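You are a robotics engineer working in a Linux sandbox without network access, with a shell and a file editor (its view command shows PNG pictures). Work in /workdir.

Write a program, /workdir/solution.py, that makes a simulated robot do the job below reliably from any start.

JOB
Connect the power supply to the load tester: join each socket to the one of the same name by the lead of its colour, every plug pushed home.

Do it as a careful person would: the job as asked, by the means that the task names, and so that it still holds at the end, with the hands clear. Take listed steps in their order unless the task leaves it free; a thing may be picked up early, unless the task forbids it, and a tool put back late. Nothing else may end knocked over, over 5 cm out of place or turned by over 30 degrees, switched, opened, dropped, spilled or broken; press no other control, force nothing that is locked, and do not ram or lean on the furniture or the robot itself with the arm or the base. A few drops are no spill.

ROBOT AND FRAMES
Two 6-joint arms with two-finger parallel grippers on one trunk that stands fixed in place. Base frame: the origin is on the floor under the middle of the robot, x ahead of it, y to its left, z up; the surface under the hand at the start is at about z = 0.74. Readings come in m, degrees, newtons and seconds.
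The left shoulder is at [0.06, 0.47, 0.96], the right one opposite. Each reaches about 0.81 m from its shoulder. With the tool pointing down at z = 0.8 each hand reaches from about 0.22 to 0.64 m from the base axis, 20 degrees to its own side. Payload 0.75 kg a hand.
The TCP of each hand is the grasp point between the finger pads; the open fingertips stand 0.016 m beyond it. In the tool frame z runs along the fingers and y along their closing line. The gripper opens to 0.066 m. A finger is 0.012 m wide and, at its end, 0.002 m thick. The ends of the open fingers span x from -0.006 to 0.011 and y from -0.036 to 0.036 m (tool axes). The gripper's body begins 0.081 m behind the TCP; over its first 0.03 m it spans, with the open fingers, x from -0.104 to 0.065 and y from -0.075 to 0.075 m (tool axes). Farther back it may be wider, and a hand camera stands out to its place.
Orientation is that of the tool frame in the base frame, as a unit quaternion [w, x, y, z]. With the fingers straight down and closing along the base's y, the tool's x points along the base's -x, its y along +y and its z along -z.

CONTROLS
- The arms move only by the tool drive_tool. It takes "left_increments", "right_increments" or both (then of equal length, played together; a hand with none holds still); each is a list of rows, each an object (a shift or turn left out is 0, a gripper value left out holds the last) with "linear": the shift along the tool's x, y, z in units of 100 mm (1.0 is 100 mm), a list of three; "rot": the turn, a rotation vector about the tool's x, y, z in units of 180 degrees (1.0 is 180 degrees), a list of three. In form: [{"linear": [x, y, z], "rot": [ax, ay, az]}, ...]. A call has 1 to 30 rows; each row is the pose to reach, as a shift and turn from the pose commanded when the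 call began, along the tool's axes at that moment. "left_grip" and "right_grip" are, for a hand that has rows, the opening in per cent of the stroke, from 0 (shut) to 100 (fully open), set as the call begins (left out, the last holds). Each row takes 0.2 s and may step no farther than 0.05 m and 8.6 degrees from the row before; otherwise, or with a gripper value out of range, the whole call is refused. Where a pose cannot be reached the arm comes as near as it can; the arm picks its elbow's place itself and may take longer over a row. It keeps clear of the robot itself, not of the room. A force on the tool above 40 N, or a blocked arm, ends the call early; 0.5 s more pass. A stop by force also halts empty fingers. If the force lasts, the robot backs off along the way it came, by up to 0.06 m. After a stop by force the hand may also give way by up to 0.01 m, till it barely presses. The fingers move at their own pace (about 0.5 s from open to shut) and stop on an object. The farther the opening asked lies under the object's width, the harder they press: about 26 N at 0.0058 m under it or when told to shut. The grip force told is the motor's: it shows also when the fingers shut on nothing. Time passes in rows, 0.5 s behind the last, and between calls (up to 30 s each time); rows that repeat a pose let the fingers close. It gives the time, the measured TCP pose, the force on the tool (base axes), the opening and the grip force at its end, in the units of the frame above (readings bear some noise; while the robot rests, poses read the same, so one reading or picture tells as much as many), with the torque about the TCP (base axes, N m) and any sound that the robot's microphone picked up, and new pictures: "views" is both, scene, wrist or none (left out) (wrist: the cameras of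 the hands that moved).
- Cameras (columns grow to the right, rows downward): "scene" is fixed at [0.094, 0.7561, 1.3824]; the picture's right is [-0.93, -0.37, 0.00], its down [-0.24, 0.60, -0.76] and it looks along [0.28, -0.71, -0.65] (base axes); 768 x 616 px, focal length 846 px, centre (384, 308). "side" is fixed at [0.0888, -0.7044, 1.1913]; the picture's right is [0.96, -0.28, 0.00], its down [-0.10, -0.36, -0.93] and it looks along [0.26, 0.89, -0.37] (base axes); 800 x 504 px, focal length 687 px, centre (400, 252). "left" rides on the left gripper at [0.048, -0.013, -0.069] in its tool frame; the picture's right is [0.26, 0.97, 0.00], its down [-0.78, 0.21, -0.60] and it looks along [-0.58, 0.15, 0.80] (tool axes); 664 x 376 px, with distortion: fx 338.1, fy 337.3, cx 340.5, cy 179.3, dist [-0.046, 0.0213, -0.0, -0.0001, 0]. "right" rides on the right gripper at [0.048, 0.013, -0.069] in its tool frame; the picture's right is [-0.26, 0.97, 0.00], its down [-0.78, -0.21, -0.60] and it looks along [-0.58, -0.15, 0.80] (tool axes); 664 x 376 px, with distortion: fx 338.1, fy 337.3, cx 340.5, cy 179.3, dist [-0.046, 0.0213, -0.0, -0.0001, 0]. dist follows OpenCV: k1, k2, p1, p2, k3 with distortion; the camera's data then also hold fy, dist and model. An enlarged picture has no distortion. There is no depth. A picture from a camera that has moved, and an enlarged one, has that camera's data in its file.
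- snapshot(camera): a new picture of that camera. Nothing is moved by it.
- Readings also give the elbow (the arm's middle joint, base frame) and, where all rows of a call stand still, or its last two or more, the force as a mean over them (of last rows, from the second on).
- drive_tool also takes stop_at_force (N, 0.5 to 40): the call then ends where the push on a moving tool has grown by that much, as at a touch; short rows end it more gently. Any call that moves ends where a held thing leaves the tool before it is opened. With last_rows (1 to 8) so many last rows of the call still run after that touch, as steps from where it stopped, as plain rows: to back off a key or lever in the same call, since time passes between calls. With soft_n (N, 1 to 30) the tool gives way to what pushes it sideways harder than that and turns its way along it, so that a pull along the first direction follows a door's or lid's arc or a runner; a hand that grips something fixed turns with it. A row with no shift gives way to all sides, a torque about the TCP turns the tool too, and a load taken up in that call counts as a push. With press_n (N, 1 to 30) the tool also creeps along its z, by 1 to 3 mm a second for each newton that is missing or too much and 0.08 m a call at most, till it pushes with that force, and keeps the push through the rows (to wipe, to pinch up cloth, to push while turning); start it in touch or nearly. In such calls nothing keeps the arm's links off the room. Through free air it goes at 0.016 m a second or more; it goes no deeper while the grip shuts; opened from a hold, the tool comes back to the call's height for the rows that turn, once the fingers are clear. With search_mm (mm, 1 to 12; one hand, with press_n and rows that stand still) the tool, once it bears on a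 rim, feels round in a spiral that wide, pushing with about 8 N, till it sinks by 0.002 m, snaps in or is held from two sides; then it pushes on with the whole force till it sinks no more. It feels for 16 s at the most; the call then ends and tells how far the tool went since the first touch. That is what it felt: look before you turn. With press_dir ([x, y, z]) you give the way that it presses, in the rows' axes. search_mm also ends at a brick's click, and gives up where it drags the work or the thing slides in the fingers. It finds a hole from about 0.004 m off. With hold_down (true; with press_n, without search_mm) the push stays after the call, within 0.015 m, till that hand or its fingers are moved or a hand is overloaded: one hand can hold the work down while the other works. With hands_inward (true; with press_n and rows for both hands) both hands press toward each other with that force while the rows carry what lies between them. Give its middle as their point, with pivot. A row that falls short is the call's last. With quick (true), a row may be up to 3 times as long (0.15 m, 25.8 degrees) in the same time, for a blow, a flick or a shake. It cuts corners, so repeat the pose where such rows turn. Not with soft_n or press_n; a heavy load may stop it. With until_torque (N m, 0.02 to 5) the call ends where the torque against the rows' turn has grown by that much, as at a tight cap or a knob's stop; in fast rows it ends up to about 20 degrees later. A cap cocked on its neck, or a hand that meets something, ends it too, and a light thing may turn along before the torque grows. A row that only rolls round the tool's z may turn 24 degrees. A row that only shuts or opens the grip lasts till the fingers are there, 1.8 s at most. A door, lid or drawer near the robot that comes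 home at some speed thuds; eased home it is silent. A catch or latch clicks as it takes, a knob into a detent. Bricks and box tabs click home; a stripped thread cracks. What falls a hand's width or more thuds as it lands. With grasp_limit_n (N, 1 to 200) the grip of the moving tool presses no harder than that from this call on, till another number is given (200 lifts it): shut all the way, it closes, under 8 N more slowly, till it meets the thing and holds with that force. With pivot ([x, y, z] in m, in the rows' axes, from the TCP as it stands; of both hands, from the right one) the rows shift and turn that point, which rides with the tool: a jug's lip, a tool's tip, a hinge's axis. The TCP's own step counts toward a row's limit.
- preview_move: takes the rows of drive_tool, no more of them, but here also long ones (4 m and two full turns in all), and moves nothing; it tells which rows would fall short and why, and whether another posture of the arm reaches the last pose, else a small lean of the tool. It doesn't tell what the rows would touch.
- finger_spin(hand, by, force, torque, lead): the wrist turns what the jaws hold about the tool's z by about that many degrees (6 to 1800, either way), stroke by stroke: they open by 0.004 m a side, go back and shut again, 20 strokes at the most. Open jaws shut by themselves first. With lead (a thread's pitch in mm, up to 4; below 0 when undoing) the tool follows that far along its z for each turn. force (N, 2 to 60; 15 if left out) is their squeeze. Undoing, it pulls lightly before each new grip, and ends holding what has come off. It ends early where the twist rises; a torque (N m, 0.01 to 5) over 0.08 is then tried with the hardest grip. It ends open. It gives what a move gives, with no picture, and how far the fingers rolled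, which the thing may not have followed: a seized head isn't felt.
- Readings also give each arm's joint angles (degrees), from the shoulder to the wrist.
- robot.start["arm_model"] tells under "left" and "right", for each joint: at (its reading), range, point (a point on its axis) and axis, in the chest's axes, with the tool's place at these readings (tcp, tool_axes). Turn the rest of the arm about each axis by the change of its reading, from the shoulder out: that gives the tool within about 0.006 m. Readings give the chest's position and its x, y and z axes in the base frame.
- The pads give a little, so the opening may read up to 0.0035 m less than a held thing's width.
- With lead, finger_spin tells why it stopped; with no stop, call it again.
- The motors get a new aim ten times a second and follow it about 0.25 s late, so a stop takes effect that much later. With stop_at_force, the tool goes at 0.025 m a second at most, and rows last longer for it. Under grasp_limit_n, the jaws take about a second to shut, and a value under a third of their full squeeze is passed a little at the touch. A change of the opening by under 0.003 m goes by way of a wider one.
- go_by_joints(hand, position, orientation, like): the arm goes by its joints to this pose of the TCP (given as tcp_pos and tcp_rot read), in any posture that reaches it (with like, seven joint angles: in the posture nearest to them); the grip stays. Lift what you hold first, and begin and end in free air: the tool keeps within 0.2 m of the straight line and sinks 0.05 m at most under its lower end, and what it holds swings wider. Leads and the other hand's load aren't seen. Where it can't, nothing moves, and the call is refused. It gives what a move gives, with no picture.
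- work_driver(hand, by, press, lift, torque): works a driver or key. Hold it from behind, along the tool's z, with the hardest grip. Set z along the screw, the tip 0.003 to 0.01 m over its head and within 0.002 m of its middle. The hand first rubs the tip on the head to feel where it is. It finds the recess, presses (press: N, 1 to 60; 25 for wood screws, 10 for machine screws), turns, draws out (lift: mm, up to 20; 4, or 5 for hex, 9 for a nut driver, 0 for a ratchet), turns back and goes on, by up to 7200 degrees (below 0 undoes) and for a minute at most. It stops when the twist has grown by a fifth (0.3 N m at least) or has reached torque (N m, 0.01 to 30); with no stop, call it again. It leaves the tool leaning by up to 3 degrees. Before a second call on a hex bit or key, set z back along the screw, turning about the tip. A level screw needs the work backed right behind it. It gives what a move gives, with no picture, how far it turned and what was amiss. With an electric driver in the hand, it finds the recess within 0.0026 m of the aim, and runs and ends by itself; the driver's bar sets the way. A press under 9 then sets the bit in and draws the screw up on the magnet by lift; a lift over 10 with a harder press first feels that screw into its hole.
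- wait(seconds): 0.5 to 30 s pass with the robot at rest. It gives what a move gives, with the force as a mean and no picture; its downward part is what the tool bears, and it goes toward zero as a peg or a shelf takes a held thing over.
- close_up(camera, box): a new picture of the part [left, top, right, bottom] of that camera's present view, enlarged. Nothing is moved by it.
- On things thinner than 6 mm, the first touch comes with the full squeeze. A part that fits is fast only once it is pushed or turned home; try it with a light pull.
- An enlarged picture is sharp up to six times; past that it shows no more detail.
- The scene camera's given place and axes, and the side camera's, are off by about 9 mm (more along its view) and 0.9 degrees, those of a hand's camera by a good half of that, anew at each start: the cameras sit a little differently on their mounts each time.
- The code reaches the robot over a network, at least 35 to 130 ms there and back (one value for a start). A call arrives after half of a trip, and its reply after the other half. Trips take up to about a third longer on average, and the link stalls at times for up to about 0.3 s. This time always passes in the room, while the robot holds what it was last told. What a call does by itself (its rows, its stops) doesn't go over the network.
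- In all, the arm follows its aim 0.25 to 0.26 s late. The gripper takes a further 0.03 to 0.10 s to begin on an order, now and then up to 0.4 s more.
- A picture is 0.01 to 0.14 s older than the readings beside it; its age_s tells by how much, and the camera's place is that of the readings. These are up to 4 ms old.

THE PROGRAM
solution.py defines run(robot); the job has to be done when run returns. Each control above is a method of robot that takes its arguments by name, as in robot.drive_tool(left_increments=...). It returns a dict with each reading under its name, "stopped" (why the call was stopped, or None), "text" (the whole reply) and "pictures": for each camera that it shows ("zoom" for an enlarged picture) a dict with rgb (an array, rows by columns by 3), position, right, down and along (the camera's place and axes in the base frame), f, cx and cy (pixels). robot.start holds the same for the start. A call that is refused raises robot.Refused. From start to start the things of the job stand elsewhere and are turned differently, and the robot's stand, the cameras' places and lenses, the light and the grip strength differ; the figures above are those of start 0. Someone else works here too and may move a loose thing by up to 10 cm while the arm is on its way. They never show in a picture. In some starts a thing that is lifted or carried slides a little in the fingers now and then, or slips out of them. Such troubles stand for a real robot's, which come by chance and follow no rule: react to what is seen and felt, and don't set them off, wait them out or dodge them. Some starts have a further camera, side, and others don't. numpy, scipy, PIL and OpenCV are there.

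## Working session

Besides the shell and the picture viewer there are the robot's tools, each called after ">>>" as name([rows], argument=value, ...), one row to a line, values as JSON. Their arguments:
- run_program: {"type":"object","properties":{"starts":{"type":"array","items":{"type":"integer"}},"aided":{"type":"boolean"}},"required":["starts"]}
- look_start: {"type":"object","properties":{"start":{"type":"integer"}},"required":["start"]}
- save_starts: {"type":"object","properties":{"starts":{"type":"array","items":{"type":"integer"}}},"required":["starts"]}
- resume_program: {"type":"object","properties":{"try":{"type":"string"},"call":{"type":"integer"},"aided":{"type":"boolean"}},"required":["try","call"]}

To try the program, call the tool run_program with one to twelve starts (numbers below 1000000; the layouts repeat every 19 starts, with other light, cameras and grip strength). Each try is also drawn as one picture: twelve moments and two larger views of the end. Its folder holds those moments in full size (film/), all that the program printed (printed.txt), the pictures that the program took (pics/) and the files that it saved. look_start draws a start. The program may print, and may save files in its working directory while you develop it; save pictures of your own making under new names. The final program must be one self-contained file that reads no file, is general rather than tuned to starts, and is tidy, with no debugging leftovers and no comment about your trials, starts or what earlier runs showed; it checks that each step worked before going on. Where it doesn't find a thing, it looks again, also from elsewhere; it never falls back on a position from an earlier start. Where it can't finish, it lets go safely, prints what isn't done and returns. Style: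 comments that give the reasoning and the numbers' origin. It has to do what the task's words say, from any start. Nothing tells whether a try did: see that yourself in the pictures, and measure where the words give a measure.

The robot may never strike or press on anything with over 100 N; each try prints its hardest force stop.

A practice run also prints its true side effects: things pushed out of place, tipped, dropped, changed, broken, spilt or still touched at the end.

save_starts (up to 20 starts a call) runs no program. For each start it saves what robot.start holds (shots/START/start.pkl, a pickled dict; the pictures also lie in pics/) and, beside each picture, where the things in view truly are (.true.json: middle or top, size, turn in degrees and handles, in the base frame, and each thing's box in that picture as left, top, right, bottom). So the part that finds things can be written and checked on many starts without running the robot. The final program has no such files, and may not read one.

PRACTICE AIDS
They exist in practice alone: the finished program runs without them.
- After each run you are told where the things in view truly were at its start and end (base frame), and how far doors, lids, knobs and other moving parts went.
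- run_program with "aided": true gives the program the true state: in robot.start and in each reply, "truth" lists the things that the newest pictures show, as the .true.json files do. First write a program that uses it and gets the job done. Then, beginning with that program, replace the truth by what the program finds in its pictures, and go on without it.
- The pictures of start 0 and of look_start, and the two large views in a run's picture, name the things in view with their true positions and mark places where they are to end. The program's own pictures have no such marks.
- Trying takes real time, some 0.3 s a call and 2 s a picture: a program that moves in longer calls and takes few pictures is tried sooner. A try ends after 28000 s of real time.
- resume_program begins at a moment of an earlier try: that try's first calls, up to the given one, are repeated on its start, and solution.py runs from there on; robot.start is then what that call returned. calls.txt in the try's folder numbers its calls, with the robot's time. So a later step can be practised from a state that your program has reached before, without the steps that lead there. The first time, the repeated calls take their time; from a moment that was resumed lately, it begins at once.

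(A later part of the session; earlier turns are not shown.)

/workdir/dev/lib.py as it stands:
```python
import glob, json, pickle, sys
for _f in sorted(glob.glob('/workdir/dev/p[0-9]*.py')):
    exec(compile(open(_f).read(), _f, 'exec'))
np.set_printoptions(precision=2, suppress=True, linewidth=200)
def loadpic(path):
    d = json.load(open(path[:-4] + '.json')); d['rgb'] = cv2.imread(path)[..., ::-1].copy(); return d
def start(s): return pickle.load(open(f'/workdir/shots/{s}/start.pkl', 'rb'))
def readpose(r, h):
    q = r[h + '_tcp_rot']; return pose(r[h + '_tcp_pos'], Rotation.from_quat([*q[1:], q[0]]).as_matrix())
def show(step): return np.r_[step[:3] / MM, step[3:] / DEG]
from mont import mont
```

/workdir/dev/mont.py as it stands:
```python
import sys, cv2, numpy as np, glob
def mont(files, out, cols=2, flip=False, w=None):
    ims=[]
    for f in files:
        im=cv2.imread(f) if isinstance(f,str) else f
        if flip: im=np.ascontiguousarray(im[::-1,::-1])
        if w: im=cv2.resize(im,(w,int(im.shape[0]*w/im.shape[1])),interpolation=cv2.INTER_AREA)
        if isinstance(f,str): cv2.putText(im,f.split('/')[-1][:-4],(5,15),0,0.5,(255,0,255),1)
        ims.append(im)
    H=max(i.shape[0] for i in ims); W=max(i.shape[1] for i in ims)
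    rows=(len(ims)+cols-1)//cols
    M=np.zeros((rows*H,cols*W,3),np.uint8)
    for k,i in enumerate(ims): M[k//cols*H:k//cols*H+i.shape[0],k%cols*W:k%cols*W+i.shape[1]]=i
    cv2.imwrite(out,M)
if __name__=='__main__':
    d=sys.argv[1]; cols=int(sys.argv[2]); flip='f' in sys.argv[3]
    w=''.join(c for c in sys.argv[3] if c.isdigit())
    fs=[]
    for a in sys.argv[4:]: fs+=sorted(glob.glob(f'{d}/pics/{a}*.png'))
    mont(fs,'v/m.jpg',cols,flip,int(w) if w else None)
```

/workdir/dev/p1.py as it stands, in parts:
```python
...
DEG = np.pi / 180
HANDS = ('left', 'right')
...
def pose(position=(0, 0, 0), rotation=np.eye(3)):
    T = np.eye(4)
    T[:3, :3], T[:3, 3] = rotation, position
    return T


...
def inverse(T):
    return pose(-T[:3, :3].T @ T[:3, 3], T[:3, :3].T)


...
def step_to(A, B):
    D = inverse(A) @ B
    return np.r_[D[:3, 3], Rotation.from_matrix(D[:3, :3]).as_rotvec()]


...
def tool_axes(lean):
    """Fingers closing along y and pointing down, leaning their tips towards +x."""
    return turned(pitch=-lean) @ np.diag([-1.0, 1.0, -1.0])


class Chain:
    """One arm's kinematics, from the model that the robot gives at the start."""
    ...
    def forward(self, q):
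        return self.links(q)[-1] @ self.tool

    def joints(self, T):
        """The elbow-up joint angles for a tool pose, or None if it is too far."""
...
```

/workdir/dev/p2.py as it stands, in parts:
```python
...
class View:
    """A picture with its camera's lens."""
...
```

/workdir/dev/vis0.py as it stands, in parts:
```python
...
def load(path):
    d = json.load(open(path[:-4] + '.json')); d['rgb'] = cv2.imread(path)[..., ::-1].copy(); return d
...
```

View /workdir/v/m.jpg

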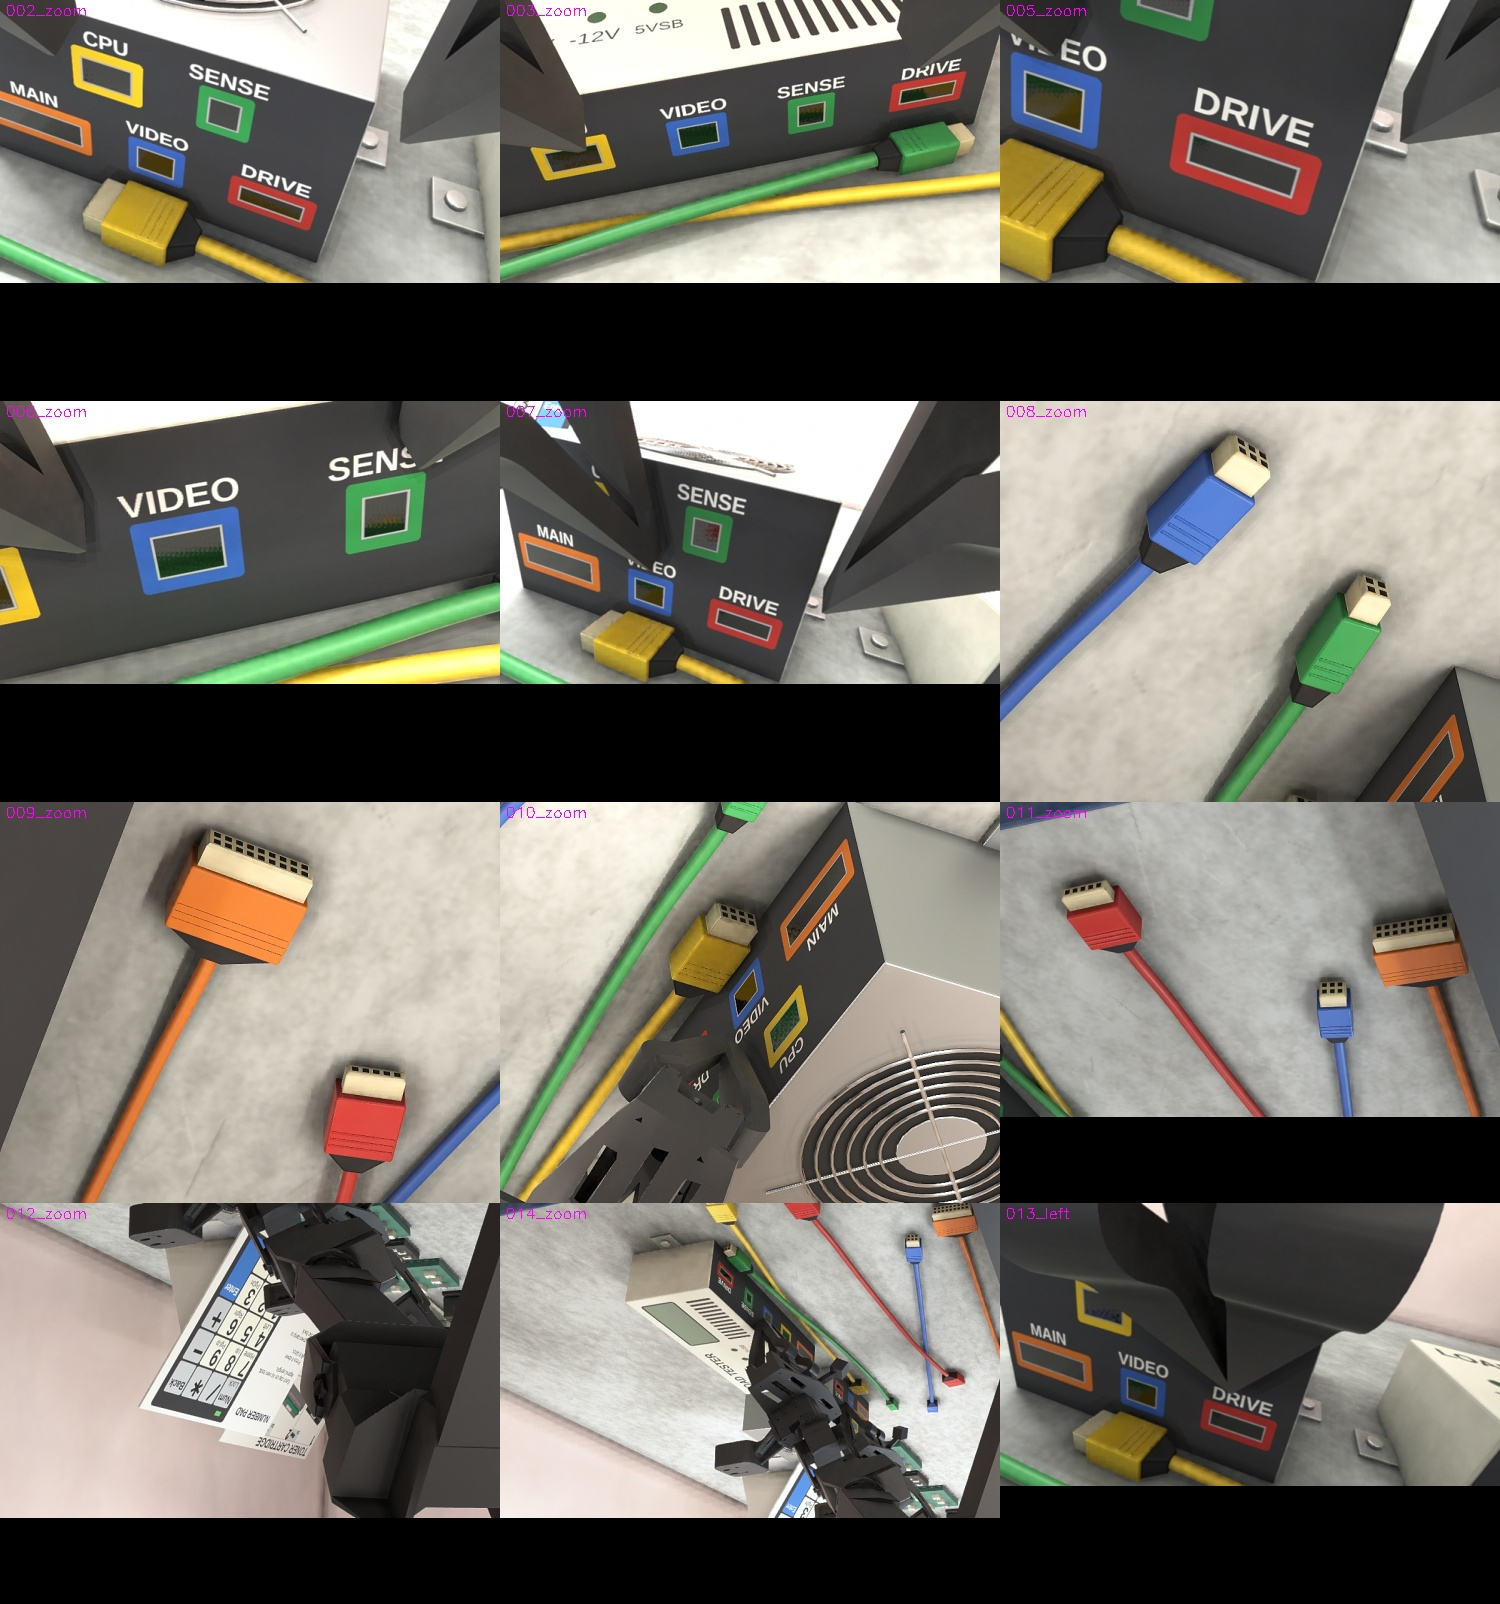

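```bash
cd /workdir; cat > dev/t5.py <<'EOF'
from lib import *
ims=[]
for n in range(19):
    s=start(n); o=[]
    for h in HANDS:
        v=View(s['pictures'][h]); X=inverse(readpose(s,h))@v.read
        if n==0 and h=='left': X0={}
        if n==0: X0[h]=X
        o.append(f"{show(step_to(X0[h],X)).round(1)} f={v.f[0]:.0f} c={v.centre.round(0)} {tuple(v.size)} w={s[h+'_width']}")
    if n<19: print(n,o[0][:200],'|',s['right_width'])
    ims.append(np.uint8(s['pictures']['left']['rgb'])[...,::-1])
mont(ims[:12],'v/m.jpg',3,True,500)
EOF
python3 dev/t5.py | sed 's/np.int64//g'
```

```text
0 [0. 0. 0. 0. 0. 0.] f=338 c=[340. 179.] ((664), (376)) w=0.0661 | 0.066
1 [-0.7 -0.9 -0.5  0.  -0.  -0.1] f=338 c=[340. 179.] ((664), (376)) w=0.0659 | 0.0662
2 [-1.1 -0.6  0.1 -0.  -0.1  0.1] f=338 c=[340. 179.] ((664), (376)) w=0.0659 | 0.066
3 [-0.9 -0.2 -0.  -0.  -0.   0. ] f=338 c=[340. 179.] ((664), (376)) w=0.0659 | 0.0662
4 [-0.8  0.3  0.1  0.   0.  -0. ] f=338 c=[340. 179.] ((664), (376)) w=0.0659 | 0.0659
5 [-1.  -0.8 -0.7 -0.1 -0.  -0.1] f=338 c=[340. 179.] ((664), (376)) w=0.066 | 0.0659
6 [-0.7 -0.7 -0.2  0.1 -0.  -0. ] f=338 c=[340. 179.] ((664), (376)) w=0.0663 | 0.0656
7 [-1.4 -0.4 -0.4 -0.1 -0.1 -0. ] f=338 c=[340. 179.] ((664), (376)) w=0.0659 | 0.0659
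8 [-1.1 -0.9  0.   0.  -0.1 -0. ] f=338 c=[340. 179.] ((664), (376)) w=0.0661 | 0.066
9 [-1.3 -0.2 -0.1 -0.   0.1 -0.1] f=338 c=[340. 179.] ((664), (376)) w=0.0661 | 0.066
10 [-0.2 -0.1  0.3 -0.  -0.   0. ] f=338 c=[340. 179.] ((664), (376)) w=0.0659 | 0.0661
11 [-1.1 -0.1  0.2  0.  -0.1 -0.1] f=338 c=[340. 179.] ((664), (376)) w=0.066 | 0.0662
12 [-1.2 -0.3 -0.1 -0.1 -0.  -0. ] f=338 c=[340. 179.] ((664), (376)) w=0.066 | 0.066
13 [-0.1 -0.1  0.4 -0.   0.   0. ] f=338 c=[340. 179.] ((664), (376)) w=0.066 | 0.0663
14 [-0.6  0.1  0.1 -0.2 -0.1 -0.1] f=338 c=[340. 179.] ((664), (376)) w=0.066 | 0.0662
15 [-0.5 -0.2  0.4 -0.1  0.  -0.1] f=338 c=[340. 179.] ((664), (376)) w=0.066 | 0.066
16 [-0.  -0.3 -0.2 -0.1 -0.  -0. ] f=338 c=[340. 179.] ((664), (376)) w=0.0661 | 0.0657
17 [-0.9  0.2 -0.1  0.1 -0.1 -0.1] f=338 c=[340. 179.] ((664), (376)) w=0.0663 | 0.0662
18 [-0.1 -0.2  0.2  0.1 -0.1 -0.1] f=338 c=[340. 179.] ((664), (376)) w=0.066 | 0.066
```

View /workdir/v/m.jpg

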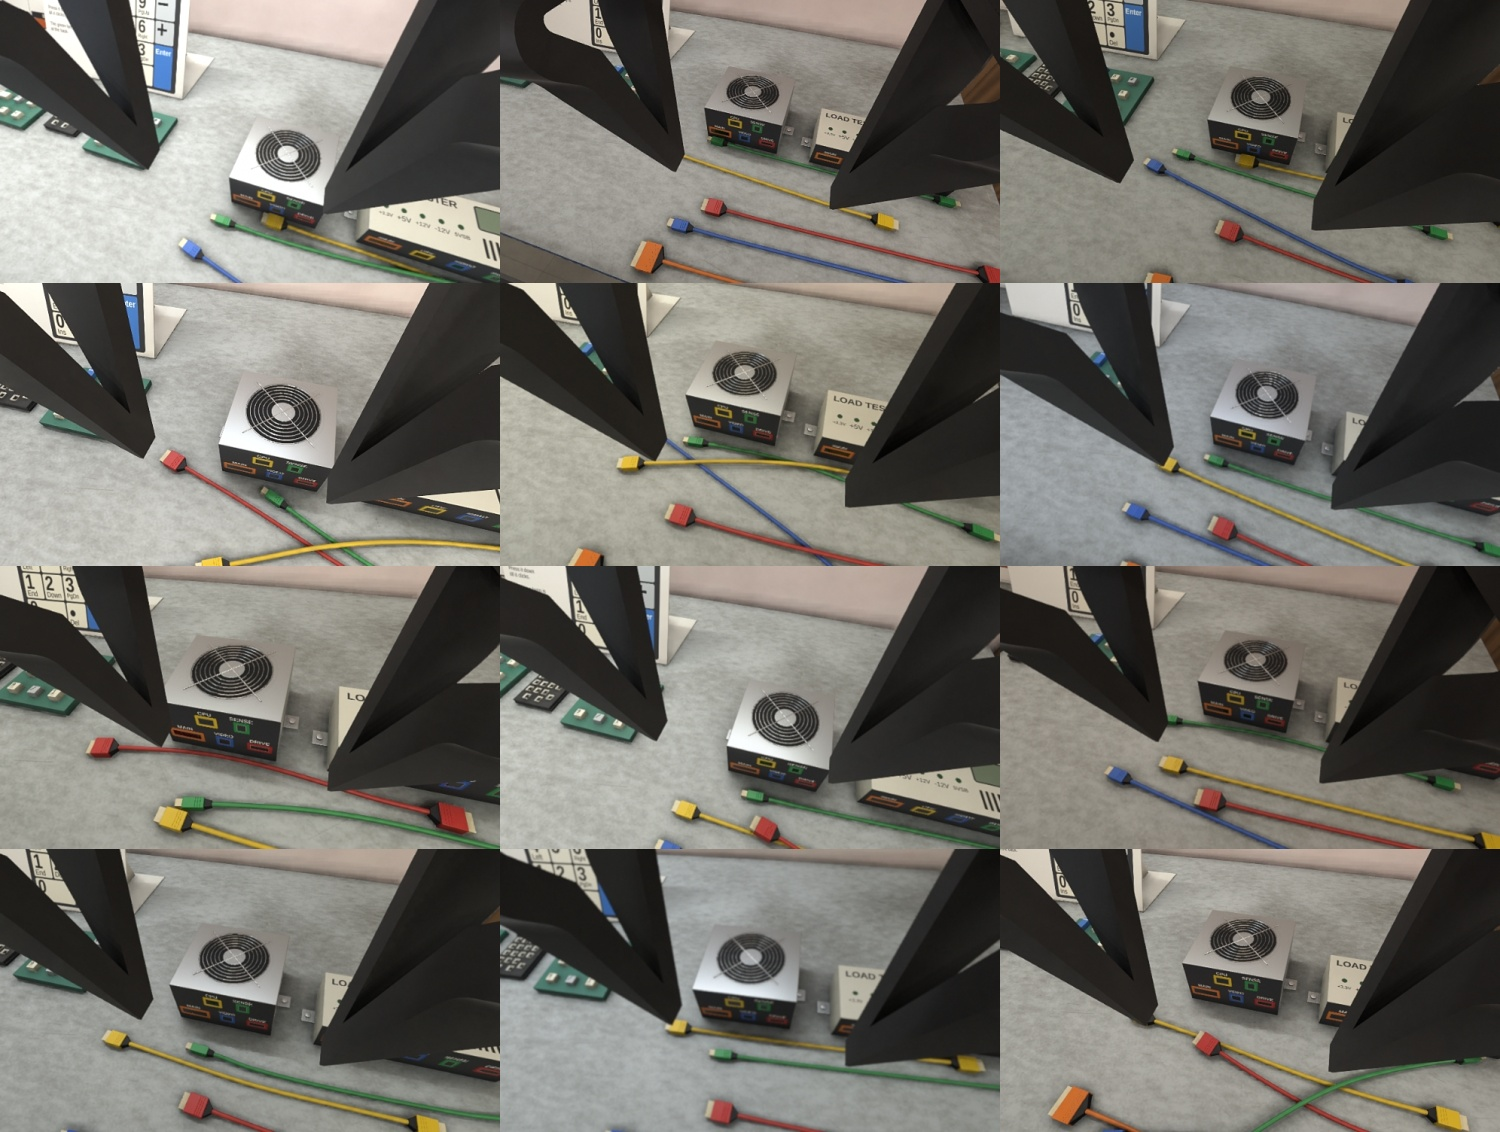

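```bash
cd /workdir; cat > dev/e5.py <<'EOF'
def run(robot):
    import pickle
    log = []
    def readpose(r, h):
        q = r[h + '_tcp_rot']; return pose(r[h + '_tcp_pos'], Rotation.from_quat([*q[1:], q[0]]).as_matrix())
    ch = {h: Chain(robot.start['arm_model'][h], np.array(robot.start['chest position'])) for h in HANDS}
    cmd = {'left': pose((0.42, 0.18, 0.88), tool_axes(22 * DEG)), 'right': pose((0.42, -0.12, 0.88), tool_axes(22 * DEG))}
    def note(r, tag):
        d = {k: v for k, v in r.items() if k != 'pictures'}; d['cmd'] = dict(cmd); d['tag'] = tag; log.append(d)
    note(robot.start, 'start')
    for h in HANDS:
        q = Rotation.from_matrix(cmd[h][:3, :3]).as_quat()
        r = robot.go_by_joints(hand=h, position=cmd[h][:3, 3].tolist(), orientation=[q[3], *q[:3].tolist()]); note(r, 'go')
    print(r['text'][:1500])
    r = robot.preview_move(left_increments=[{'linear': [0, 0, 0.1]}]); print(r)
    q0 = {h: ch[h].joints(cmd[h]) for h in HANDS}
    def go(dq, n=1, hold=0, tag='step'):
        a = {}
        for h in HANDS:
            T = ch[h].forward(q0[h] + dq * DEG); s = step_to(cmd[h], T)
            a[h + '_increments'] = [{'linear': (s[:3] * 10 * min(1, k / n)).tolist(), 'rot': (s[3:] / np.pi * min(1, k / n)).tolist()} for k in range(1, n + hold + 1)]
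            cmd[h] = T
        note(robot.drive_tool(**a), tag)
    sg = np.array([1, 1, -1, 1, 1, 1.])
    for d in list(np.arange(0.3, 2.0, 0.3)) + list(np.arange(1.5, -1.3, -0.3)) + list(np.arange(-0.9, 1.0, 0.3)):
        go(sg * d)
    note(robot.wait(seconds=3), 'wait')
    for d in (-1, 1, -0.6, 0.6, -1.5, 0):
        go(sg * d, tag='jump'); go(sg * d, tag='still')
    for d in (-1, 1, -0.6, 0.6, -1.5, 0):
        go(sg * d, n=4, tag='slow')
    pickle.dump(log, open('log.pkl', 'wb'))
EOF
cat dev/p1.py dev/e5.py > solution.py
```

```text
(no output)
```

>>> run_program(starts=[3], aided=true)

```text
start 3: the program ran to its end; ended at 46 s after 45 calls; force stops 0; side effects: none; picture: runs/006_start3/film.png
truly, at the start (base frame, m): orange test lead middle [0.222, -0.028, 0.744]; orange block plug middle [0.231, 0.193, 0.746], turned -3.0 degrees; orange block plug middle [0.215, -0.249, 0.746], turned 175.0 degrees; blue test lead middle [0.258, 0.063, 0.746]; blue block plug middle [0.31, 0.277, 0.746], turned -9.0 degrees; red test lead middle [0.397, 0.137, 0.744]; red block plug middle [0.465, 0.347, 0.746], turned -16.0 degrees; red block plug middle [0.333, -0.074, 0.746], turned 167.0 degrees; yellow test lead middle [0.408, 0.035, 0.746]; yellow block plug middle [0.334, 0.243, 0.747], turned 24.0 degrees; yellow block plug middle [0.452, -0.18, 0.746], turned -174.0 degrees; green test lead middle [0.374, -0.026, 0.744]; green block plug middle [0.443, 0.182, 0.746], turned -24.0 degrees; green block plug middle [0.34, -0.243, 0.746], turned 176.0 degrees; one key cap middle [0.5, 0.488, 0.754], turned -90.0 degrees; five key cap middle [0.542, 0.488, 0.754], turned -90.0 degrees
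truly, at the end (base frame, m): orange test lead middle [0.222, -0.028, 0.744]; orange block plug middle [0.231, 0.193, 0.746], turned -3.0 degrees; orange block plug middle [0.215, -0.249, 0.746], turned 175.0 degrees; blue test lead middle [0.258, 0.063, 0.746]; blue block plug middle [0.31, 0.277, 0.746], turned -9.0 degrees; red test lead middle [0.397, 0.137, 0.744]; red block plug middle [0.465, 0.347, 0.746], turned -16.0 degrees; red block plug middle [0.333, -0.074, 0.746], turned 167.0 degrees; yellow test lead middle [0.408, 0.035, 0.746]; yellow block plug middle [0.334, 0.243, 0.747], turned 24.0 degrees; yellow block plug middle [0.452, -0.18, 0.746], turned -174.0 degrees; green test lead middle [0.374, -0.026, 0.744]; green block plug middle [0.443, 0.182, 0.746], turned -24.0 degrees; green block plug middle [0.34, -0.243, 0.746], turned 176.0 degrees; one key cap middle [0.5, 0.488, 0.754], turned -90.0 degrees; five key cap middle [0.542, 0.488, 0.754], turned -90.0 degrees
orners': [[0.217, -0.228, 0.746], [0.217, -0.228, 0.746], [0.23, 0.172, 0.746], [0.23, 0.172, 0.746]], 'top_z': 0.746}, {'name': 'orange block plug', 'centre': [0.231, 0.193, 0.746], 'size': [0.042, 0.013, 0.044], 'yaw': -3.0, 'tilt': 90, 'foot_top_z': [0.74, 0.753]}, {'name': 'orange block plug', 'centre': [0.215, -0.249, 0.746], 'size': [0.042, 0.013, 0.044], 'yaw': 175.0, 'tilt': 90, 'foot_top_z': [0.74, 0.753]}, {'name': 'blue test lead', 'centre': [0.258, 0.063, 0.746], 'corners': [[0.197, -0.128, 0.749], [0.197, -0.128, 0.749], [0.307, 0.256, 0.746], [0.307, 0.256, 0.746]], 'top_z': 0.749}, {'name': 'blue block plug', 'centre': [0.31, 0.277, 0.746], 'size': [0.017, 0.013, 0.044], 'yaw': -9.0, 'tilt': 90, 'foot_top_z': [0.74, 0.753]}, {'name': 'red test lead', 'centre': [0.397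, 0.137, 0.744], 'corners': [[0.337, -0.054, 0.746], [0.337, -0.054, 0.746], [0.459, 0.327, 0.746], [0.459, 0.327, 0.746]], 'top_z': 0.746}, {'name': 'red block plug', 'centre': [0.465, 0.347, 0.746], 'size': [0.026, 0.013, 0.044], 'yaw': -16.0, 'tilt': 90, 'foot_top_z': [0.74, 0.753]}, {'name': 'red block plug', 'centre': [0.333, -0.074, 0.746], 'size': [0.026, 0.013, 0.044], 'yaw': 167.0, 'tilt': 90, 'foot_top_z': [0.74, 0.753]}, {'name': 'yellow test lead', 'centre': [0.408, 0.035, 0.746], 'corners': [[0.343, 0.223, 0.747], [0.449, -0.16, 0.746], [0.449, -0.16, 0.746], [0.343, 0.223, 0.747]], 'top_z': 0.749}, {'name': 'yellow block plug', 'centre': [0.334, 0.243, 0.747], 'size': [0.021, 0.013, 0.044], 'yaw': 24.0, 'tilt': 89, 'foot_top_z': [0.74, 0.754]}, {'name': 'yellow block plug', 'centre': [0.452, -0.18, 0.746], 'size': [0.021, 0.013, 0.044], 'yaw': -174.0, 'tilt': 90, 'foot_top_z': [0.74, 0.753]}, {'name': 'green test lead', 'centre': [0.374, -0.026, 0.744], 'corners': [[0.341, -0.222, 0.746], [0.341, -0.222, 0.746], [0.435, 0.163, 0.746], [0.435, 0.163, 0.746]], 'top_z': 0.746}, {'name': 'green block plug', 'centre': [0.443, 0.182, 0.746], 'size': [0.013, 0.013, 0.044], 'yaw': -24.0, 'tilt': 90, 'foot_top_z': [0.74, 0.753]}, {'name': 'green block plug', 'centre': [0.34, -0.243, 0.746], 'size': [0.013, 0.013, 0.044], 'yaw': 176.0, 'tilt': 90, 'foot_top_z': [0.74, 0.753]}, {'name': 'one key cap', 'centre': [0.5, 0.488, 0.754], 'size': [0.018, 0.018, 0.018], 'yaw': -90.0, 'tilt': 0, 'foot_top_z': [0.745, 0.763]}, {'name': 'five key cap', 'centre': [0.542, 0.488, 0.754], 'size': [0.018, 0.018, 0.018], 'yaw': -90.0, 'tilt': 0, 'foot_top_z': [0.745, 0.763]}], 'pictures': {}}
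```

```bash
cd /workdir; head -c 1800 runs/006_start3/printed.txt | cut -c1-700; cat > dev/t4.py <<'EOF'
from lib import *
L=pickle.load(open(f'runs/006_start3/log.pkl','rb'))
for h in ('left',):
    ch=Chain(L[0]['arm_model'][h],np.array([0,0,0.96]))
    q0=ch.joints(L[0]['cmd'][h])
    for r in L[2:]:
        c=ch.joints(r['cmd'][h]); q=ch.joints(readpose(r,h))
        print(r['tag'][:4],round((c-q0)[0]/DEG,1),'q',((q-q0)/DEG),'q-c',((q-c)/DEG),r[h+'_force'])
EOF
python3 dev/t4.py
```

```text
time_s: 3.5
left_tcp_pos: [0.4195, 0.1814, 0.8771]
left_tcp_rot: [0.184, 0.0, 0.983, 0.002]
left_force: [0.6, 0.1, 1.6]
left_moment: [0.02, 0.06, 0.06]
left_width: 0.0659
left_gripper_force: 0.1
left_joint angles: [45.2, 19.1, 0.0, 103.3, -21.7, 44.7, 59.0]
left_elbow: [0.1699, 0.3614, 1.2209]
right_tcp_pos: [0.4179, -0.1199, 0.8766]
right_tcp_rot: [0.185, -0.002, 0.983, -0.005]
right_force: [0.3, 1.2, 0.7]
right_moment: [-0.03, 0.06, -0.01]
right_width: 0.0662
right_gripper_force: 0.0
right_joint angles: [51.0, 26.5, 0.0, 91.1, -21.7, 51.1, 62.8]
right_elbow: [0.1789, -0.323, 1.2019]
chest position: [0.0, 0.0001, 0.9599]
chest axes: [[1.0, 0.0, 0.0], [0.0, 1.0, 0.0], [0.0, 0.0, 1.0]]
{'stopped': None, 'text': 'every row is in reach', 'every row is in reach': '', 'truth': [{'name': 'orange test lead', 'centre': [0.222, -0.028, 0.744], 'corners': [[0.217, -0.228, 0.746], [0.217, -0.228, 0.746], [0.23, 0.172, 0.746], [0.23, 0.172, 0.746]], 'top_z': 0.746}, {'name': 'orange block plug', 'centre': [0.231, 0.193, 0.746], 'size': [0.042, 0.013, 0.044], 'yaw': -3.0, 'tilt': 90, 'foot_top_z': [0.74, 0.753]}, {'name': 'orange block plug', 'centre': [0.215, -0.249, 0.746], 'size': [0.042, 0.013, 0.044], 'yaw': 175.0, 'tilt': 90, 'foot_top_z': [0.74, 0.753]}, {'name': 'blue test lead', 'centre':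 [0.258, 0.063, 0.746], 'corners': [[0.197, -0.128, 0.749], [0.197, -0.128, 0.749], [0.30
go 0.0 q [-0.27  0.35 -0.14  0.8   0.32 -0.81] q-c [-0.27  0.35 -0.14  0.8   0.32 -0.81] [0.6, 0.1, 1.6]
step 0.3 q [ 0.17  0.44 -0.1   0.61  0.37 -0.01] q-c [-0.13  0.14  0.22  0.3   0.06 -0.3 ] [-0.4, 0.1, -0.1]
step 0.6 q [ 0.64  0.83 -0.19  0.53  0.5   0.89] q-c [ 0.05  0.23  0.43 -0.07 -0.12  0.3 ] [-0.3, 1.8, 1.3]
step 0.9 q [ 0.92  1.24 -0.14  0.77  1.01  0.99] q-c [ 0.02  0.33  0.78 -0.14  0.09  0.1 ] [-2.0, 1.3, 0.4]
step 1.2 q [ 1.    1.28 -0.13  1.16  0.94  1.07] q-c [-0.2   0.08  1.09 -0.05 -0.28 -0.12] [-2.4, 1.0, -0.7]
step 1.5 q [ 1.3   1.55 -0.53  1.53  1.34  1.28] q-c [-0.2   0.05  1.    0.02 -0.17 -0.21] [-2.7, 3.3, 0.4]
step 1.8 q [ 1.53  1.81 -0.77  1.82  1.69  1.39] q-c [-0.27  0.01  1.05  0.01 -0.13 -0.4 ] [-0.5, 2.3, -0.1]
step 1.5 q [ 1.54  1.86 -1.03  1.88  1.91  1.42] q-c [ 0.04  0.36  0.49  0.37  0.39 -0.07] [-1.6, 2.9, -0.4]
step 1.2 q [ 1.44  1.84 -0.99  1.57  1.54  1.23] q-c [0.25 0.63 0.23 0.37 0.32 0.04] [-0.1, -0.2, -0.1]
step 0.9 q [ 1.24  1.8  -0.8   0.97  1.12  0.92] q-c [0.34 0.9  0.12 0.07 0.2  0.03] [0.7, -1.7, -0.6]
step 0.6 q [ 0.86  1.81 -0.75  0.93  1.08  0.81] q-c [ 0.26  1.21 -0.13  0.32  0.46  0.22] [2.1, -1.2, -0.1]
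step 0.3 q [ 0.49  1.77 -0.34  0.88  0.65  0.12] q-c [ 0.19  1.46 -0.02  0.57  0.33 -0.17] [1.1, -2.2, 0.3]
step -0.0 q [-0.04  1.71 -0.14  0.4   0.07 -0.33] q-c [-0.04  1.71 -0.12  0.4   0.05 -0.32] [2.8, -2.7, -1.5]
step -0.3 q [-0.21  1.45  0.23 -0.03 -0.07 -0.53] q-c [ 0.09  1.74 -0.05  0.27  0.21 -0.22] [2.5, -1.5, -0.1]
step -0.6 q [-0.54  1.21  0.38 -0.19 -0.21 -0.74] q-c [ 0.07  1.81 -0.2   0.4   0.37 -0.13] [2.7, -3.8, -0.6]
step -0.9 q [-0.76  0.98  0.53 -0.41 -0.3  -1.28] q-c [ 0.14  1.88 -0.35  0.48  0.59 -0.37] [3.2, -1.2, -1.4]
step -1.2 q [-1.03  0.53  1.16 -1.14 -1.14 -1.02] q-c [ 0.17  1.73 -0.01  0.05  0.04  0.19] [1.7, -3.4, -1.1]
step -0.9 q [-1.04  0.52  1.09 -0.73 -0.99 -1.1 ] q-c [-0.14  1.41  0.21  0.16 -0.11 -0.19] [0.5, -0.5, -1.5]
step -0.6 q [-0.93  0.47  1.1  -0.4  -0.88 -1.12] q-c [-0.32  1.06  0.53  0.19 -0.3  -0.51] [0.0, -0.3, -1.4]
step -0.3 q [-0.51  0.5   0.97 -0.65 -0.65 -0.24] q-c [-0.21  0.8   0.69 -0.35 -0.37  0.07] [-1.4, 1.9, -0.3]
step -0.0 q [-0.16  0.54  0.38 -0.05 -0.08 -0.34] q-c [-0.16  0.53  0.4  -0.06 -0.1  -0.33] [-1.5, 1.2, 0.3]
step 0.3 q [ 0.14  0.76  0.02  0.49  0.58 -0.16] q-c [-0.15  0.46  0.34  0.19  0.26 -0.45] [-2.4, 2.1, 0.4]
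step 0.6 q [0.58 0.82 0.02 0.43 0.62 0.66] q-c [-0.02  0.22  0.64 -0.18  0.    0.07] [-1.2, 0.3, -0.7]
step 0.9 q [ 0.58  1.04 -0.05  1.04  0.81  0.5 ] q-c [-0.31  0.13  0.87  0.13 -0.11 -0.39] [-1.5, 3.1, 0.1]
wait 0.9 q [ 0.66  1.16 -0.27  1.06  0.92  0.53] q-c [-0.24  0.26  0.65  0.15  0.01 -0.36] [-1.0, 0.7, 0.3]
jump -1.0 q [-0.59  0.85  0.89 -1.02 -0.6  -0.39] q-c [ 0.41  1.84 -0.09 -0.03  0.38  0.62] [2.7, -2.4, -0.8]
stil -1.0 q [-0.61  0.82  0.92 -1.   -0.62 -0.54] q-c [ 0.39  1.81 -0.06 -0.01  0.36  0.47] [2.0, -2.7, -1.9]
jump 1.0 q [ 1.34  1.41 -0.44  0.72  1.24  1.39] q-c [ 0.34  0.41  0.58 -0.29  0.22  0.4 ] [-1.7, 2.3, 0.9]
stil 1.0 q [ 1.29  1.46 -0.53  1.13  1.29  1.06] q-c [0.29 0.45 0.49 0.12 0.28 0.07] [-2.7, 0.9, 0.2]
jump -0.6 q [-0.41  1.23  0.35 -0.4  -0.16 -0.13] q-c [ 0.19  1.83 -0.23  0.19  0.42  0.48] [2.5, -3.2, -0.2]
stil -0.6 q [-0.42  1.19  0.4  -0.39 -0.19 -0.26] q-c [ 0.19  1.79 -0.18  0.2   0.39  0.35] [2.4, -3.4, -1.1]
jump 0.6 q [0.67 1.2  0.12 0.23 0.45 0.86] q-c [ 0.07  0.59  0.74 -0.38 -0.17  0.27] [-1.6, 1.9, 0.0]
stil 0.6 q [0.69 1.21 0.07 0.23 0.48 0.87] q-c [ 0.09  0.6   0.69 -0.37 -0.14  0.28] [-1.6, 1.2, 0.2]
jump -1.5 q [-1.36  0.67  0.86 -0.91 -0.91 -1.45] q-c [ 0.14  2.16 -0.61  0.58  0.57  0.06] [2.7, -1.7, -0.8]
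stil -1.5 q [-1.37  0.59  1.   -1.02 -1.13 -1.34] q-c [ 0.13  2.09 -0.48  0.47  0.35  0.17] [2.2, -3.1, -0.6]
jump -0.0 q [ 0.13  0.57  0.85 -0.37 -0.4   0.64] q-c [ 0.13  0.57  0.87 -0.38 -0.42  0.65] [-2.6, 2.3, 0.4]
stil -0.0 q [ 0.22  0.61  0.8  -0.64 -0.33  0.89] q-c [ 0.23  0.6   0.83 -0.65 -0.35  0.9 ] [-2.2, 1.6, -0.1]
slow -1.0 q [-0.9   0.6   0.82 -0.44 -0.62 -1.01] q-c [ 0.1   1.59 -0.15  0.55  0.36  0.  ] [1.4, -3.0, 0.3]
slow 1.0 q [0.75 1.23 0.02 0.7  0.64 0.82] q-c [-0.25  0.22  1.04 -0.3  -0.37 -0.17] [-2.6, 2.2, -0.2]
slow -0.6 q [-0.45  1.16  0.45 -0.08 -0.15 -0.73] q-c [ 0.15  1.76 -0.13  0.51  0.44 -0.12] [1.6, -2.3, -0.1]
slow 0.6 q [0.3  1.2  0.09 0.49 0.6  0.53] q-c [-0.3   0.6   0.71 -0.12 -0.02 -0.06] [-2.0, 1.7, -0.6]
slow -1.5 q [-1.39  0.36  1.32 -1.28 -1.18 -1.16] q-c [ 0.11  1.86 -0.16  0.21  0.3   0.35] [2.5, -2.5, -0.6]
slow -0.0 q [-0.26  0.4   0.55  0.35  0.06 -0.49] q-c [-0.26  0.39  0.57  0.34  0.04 -0.48] [-2.6, 2.3, 0.3]
```

```bash
cd /workdir; cat > dev/t4.py <<'EOF'
from lib import *
L=pickle.load(open(f'runs/006_start3/log.pkl','rb'))
for h in ('left','right'):
    ch=Chain(L[0]['arm_model'][h],np.array([0,0,0.96]))
    q0=ch.joints(L[0]['cmd'][h]); D=[]
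    for k,r in enumerate(L[2:]):
        c=ch.joints(r['cmd'][h]); q=ch.joints(readpose(r,h)); j=np.array(r[h+'_joint angles'])[ch.real]*DEG
        D.append((q-j)/DEG)
        if h=='right' and k<26: print(r['tag'][:4],round((c-q0)[0]/DEG,1),'j-c',((j-c)/DEG).round(1),'tcp',(readpose(r,h)[:3,3]-L[0]['cmd'][h][:3,3])*1000)
    print(np.mean(D,0),np.std(D,0))
EOF
python3 dev/t4.py
```

```text
[ 0.    0.   -0.02  0.02  0.01 -0.02] [0.04 0.03 0.06 0.09 0.07 0.1 ]
go 0.0 j-c [ 0.2  0.5 -0.3  0.4  0.6 -0.3] tcp [-2.1  0.1 -3.4]
step 0.3 j-c [-0.1  0.4  0.2 -0.1  0.1 -0.1] tcp [-2.4 -0.4 -5.5]
step 0.6 j-c [-0.3  0.4  0.5  0.2 -0.2 -0.3] tcp [-4.8  0.8 -8.9]
step 0.9 j-c [-0.1  0.5  0.7 -0.1 -0.5 -0. ] tcp [ -7.9   3.  -11.6]
step 1.2 j-c [-0.1  0.7  0.5 -0.3  0.   0.2] tcp [ -9.8   4.6 -13.9]
step 1.5 j-c [-0.3  0.5  0.8 -0.  -0.3 -0.1] tcp [-11.9   6.  -15.6]
step 1.8 j-c [-0.2  0.4  0.9 -0.3 -0.6 -0.1] tcp [-13.9   8.6 -16.4]
step 1.5 j-c [ 0.1  0.8  0.5  0.1 -0.2  0.1] tcp [-13.8   8.9 -16.1]
step 1.2 j-c [0.3 1.1 0.2 0.2 0.1 0.4] tcp [-12.6   8.1 -16.2]
step 0.9 j-c [0.1 1.4 0.1 0.3 0.  0.2] tcp [ -9.8   5.3 -16.9]
step 0.6 j-c [ 0.3  1.7  0.   0.4  0.2 -0. ] tcp [ -9.    3.5 -17.6]
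step 0.3 j-c [ 0.3  1.9 -0.1  0.3  0.3  0.3] tcp [ -6.6   1.6 -18. ]
step -0.0 j-c [ 0.2  2.  -0.1  0.6  0.4 -0.1] tcp [ -4.7  -1.7 -17.4]
step -0.3 j-c [0.2 1.9 0.2 0.1 0.  0.1] tcp [ -1.9  -4.1 -15.5]
step -0.6 j-c [0.2 1.8 0.1 0.3 0.3 0.1] tcp [  0.1  -7.  -13.8]
step -0.9 j-c [ 0.1  1.8  0.3  0.5 -0.1 -0. ] tcp [  2.1  -8.9 -13. ]
step -1.2 j-c [ 0.2  2.   0.   0.2  0.2 -0. ] tcp [  4.7 -11.1 -12.1]
step -0.9 j-c [-0.1  1.7  0.4  0.1 -0.1 -0.3] tcp [  4.2 -11.1 -12.3]
step -0.6 j-c [-0.3  1.4  0.7 -0.2 -0.3 -0. ] tcp [  2.9 -10.7 -12.2]
step -0.3 j-c [-0.1  1.1  0.6 -0.3 -0.1 -0. ] tcp [  0.3  -7.2 -10.8]
step -0.0 j-c [-0.3  0.8  0.9  0.1 -0.4 -0.4] tcp [ -1.4  -5.9 -11.1]
step 0.3 j-c [-0.2  0.6  0.4 -0.   0.  -0.2] tcp [-3.1 -2.  -8.8]
step 0.6 j-c [-0.1  0.5  0.5 -0.2 -0.2 -0.2] tcp [-5.2  0.8 -9.6]
step 0.9 j-c [-0.3  0.5  0.7 -0.  -0.5 -0. ] tcp [ -7.2   2.5 -11.8]
wait 0.9 j-c [-0.2  0.5  0.6 -0.  -0.4 -0. ] tcp [ -7.1   2.9 -11.7]
jump -1.0 j-c [0.1 2.2 0.  0.2 0.  0.4] tcp [  4.   -9.3 -13.9]
[-0.01  0.01 -0.02  0.    0.01 -0.03] [0.04 0.04 0.06 0.06 0.07 0.06]
```

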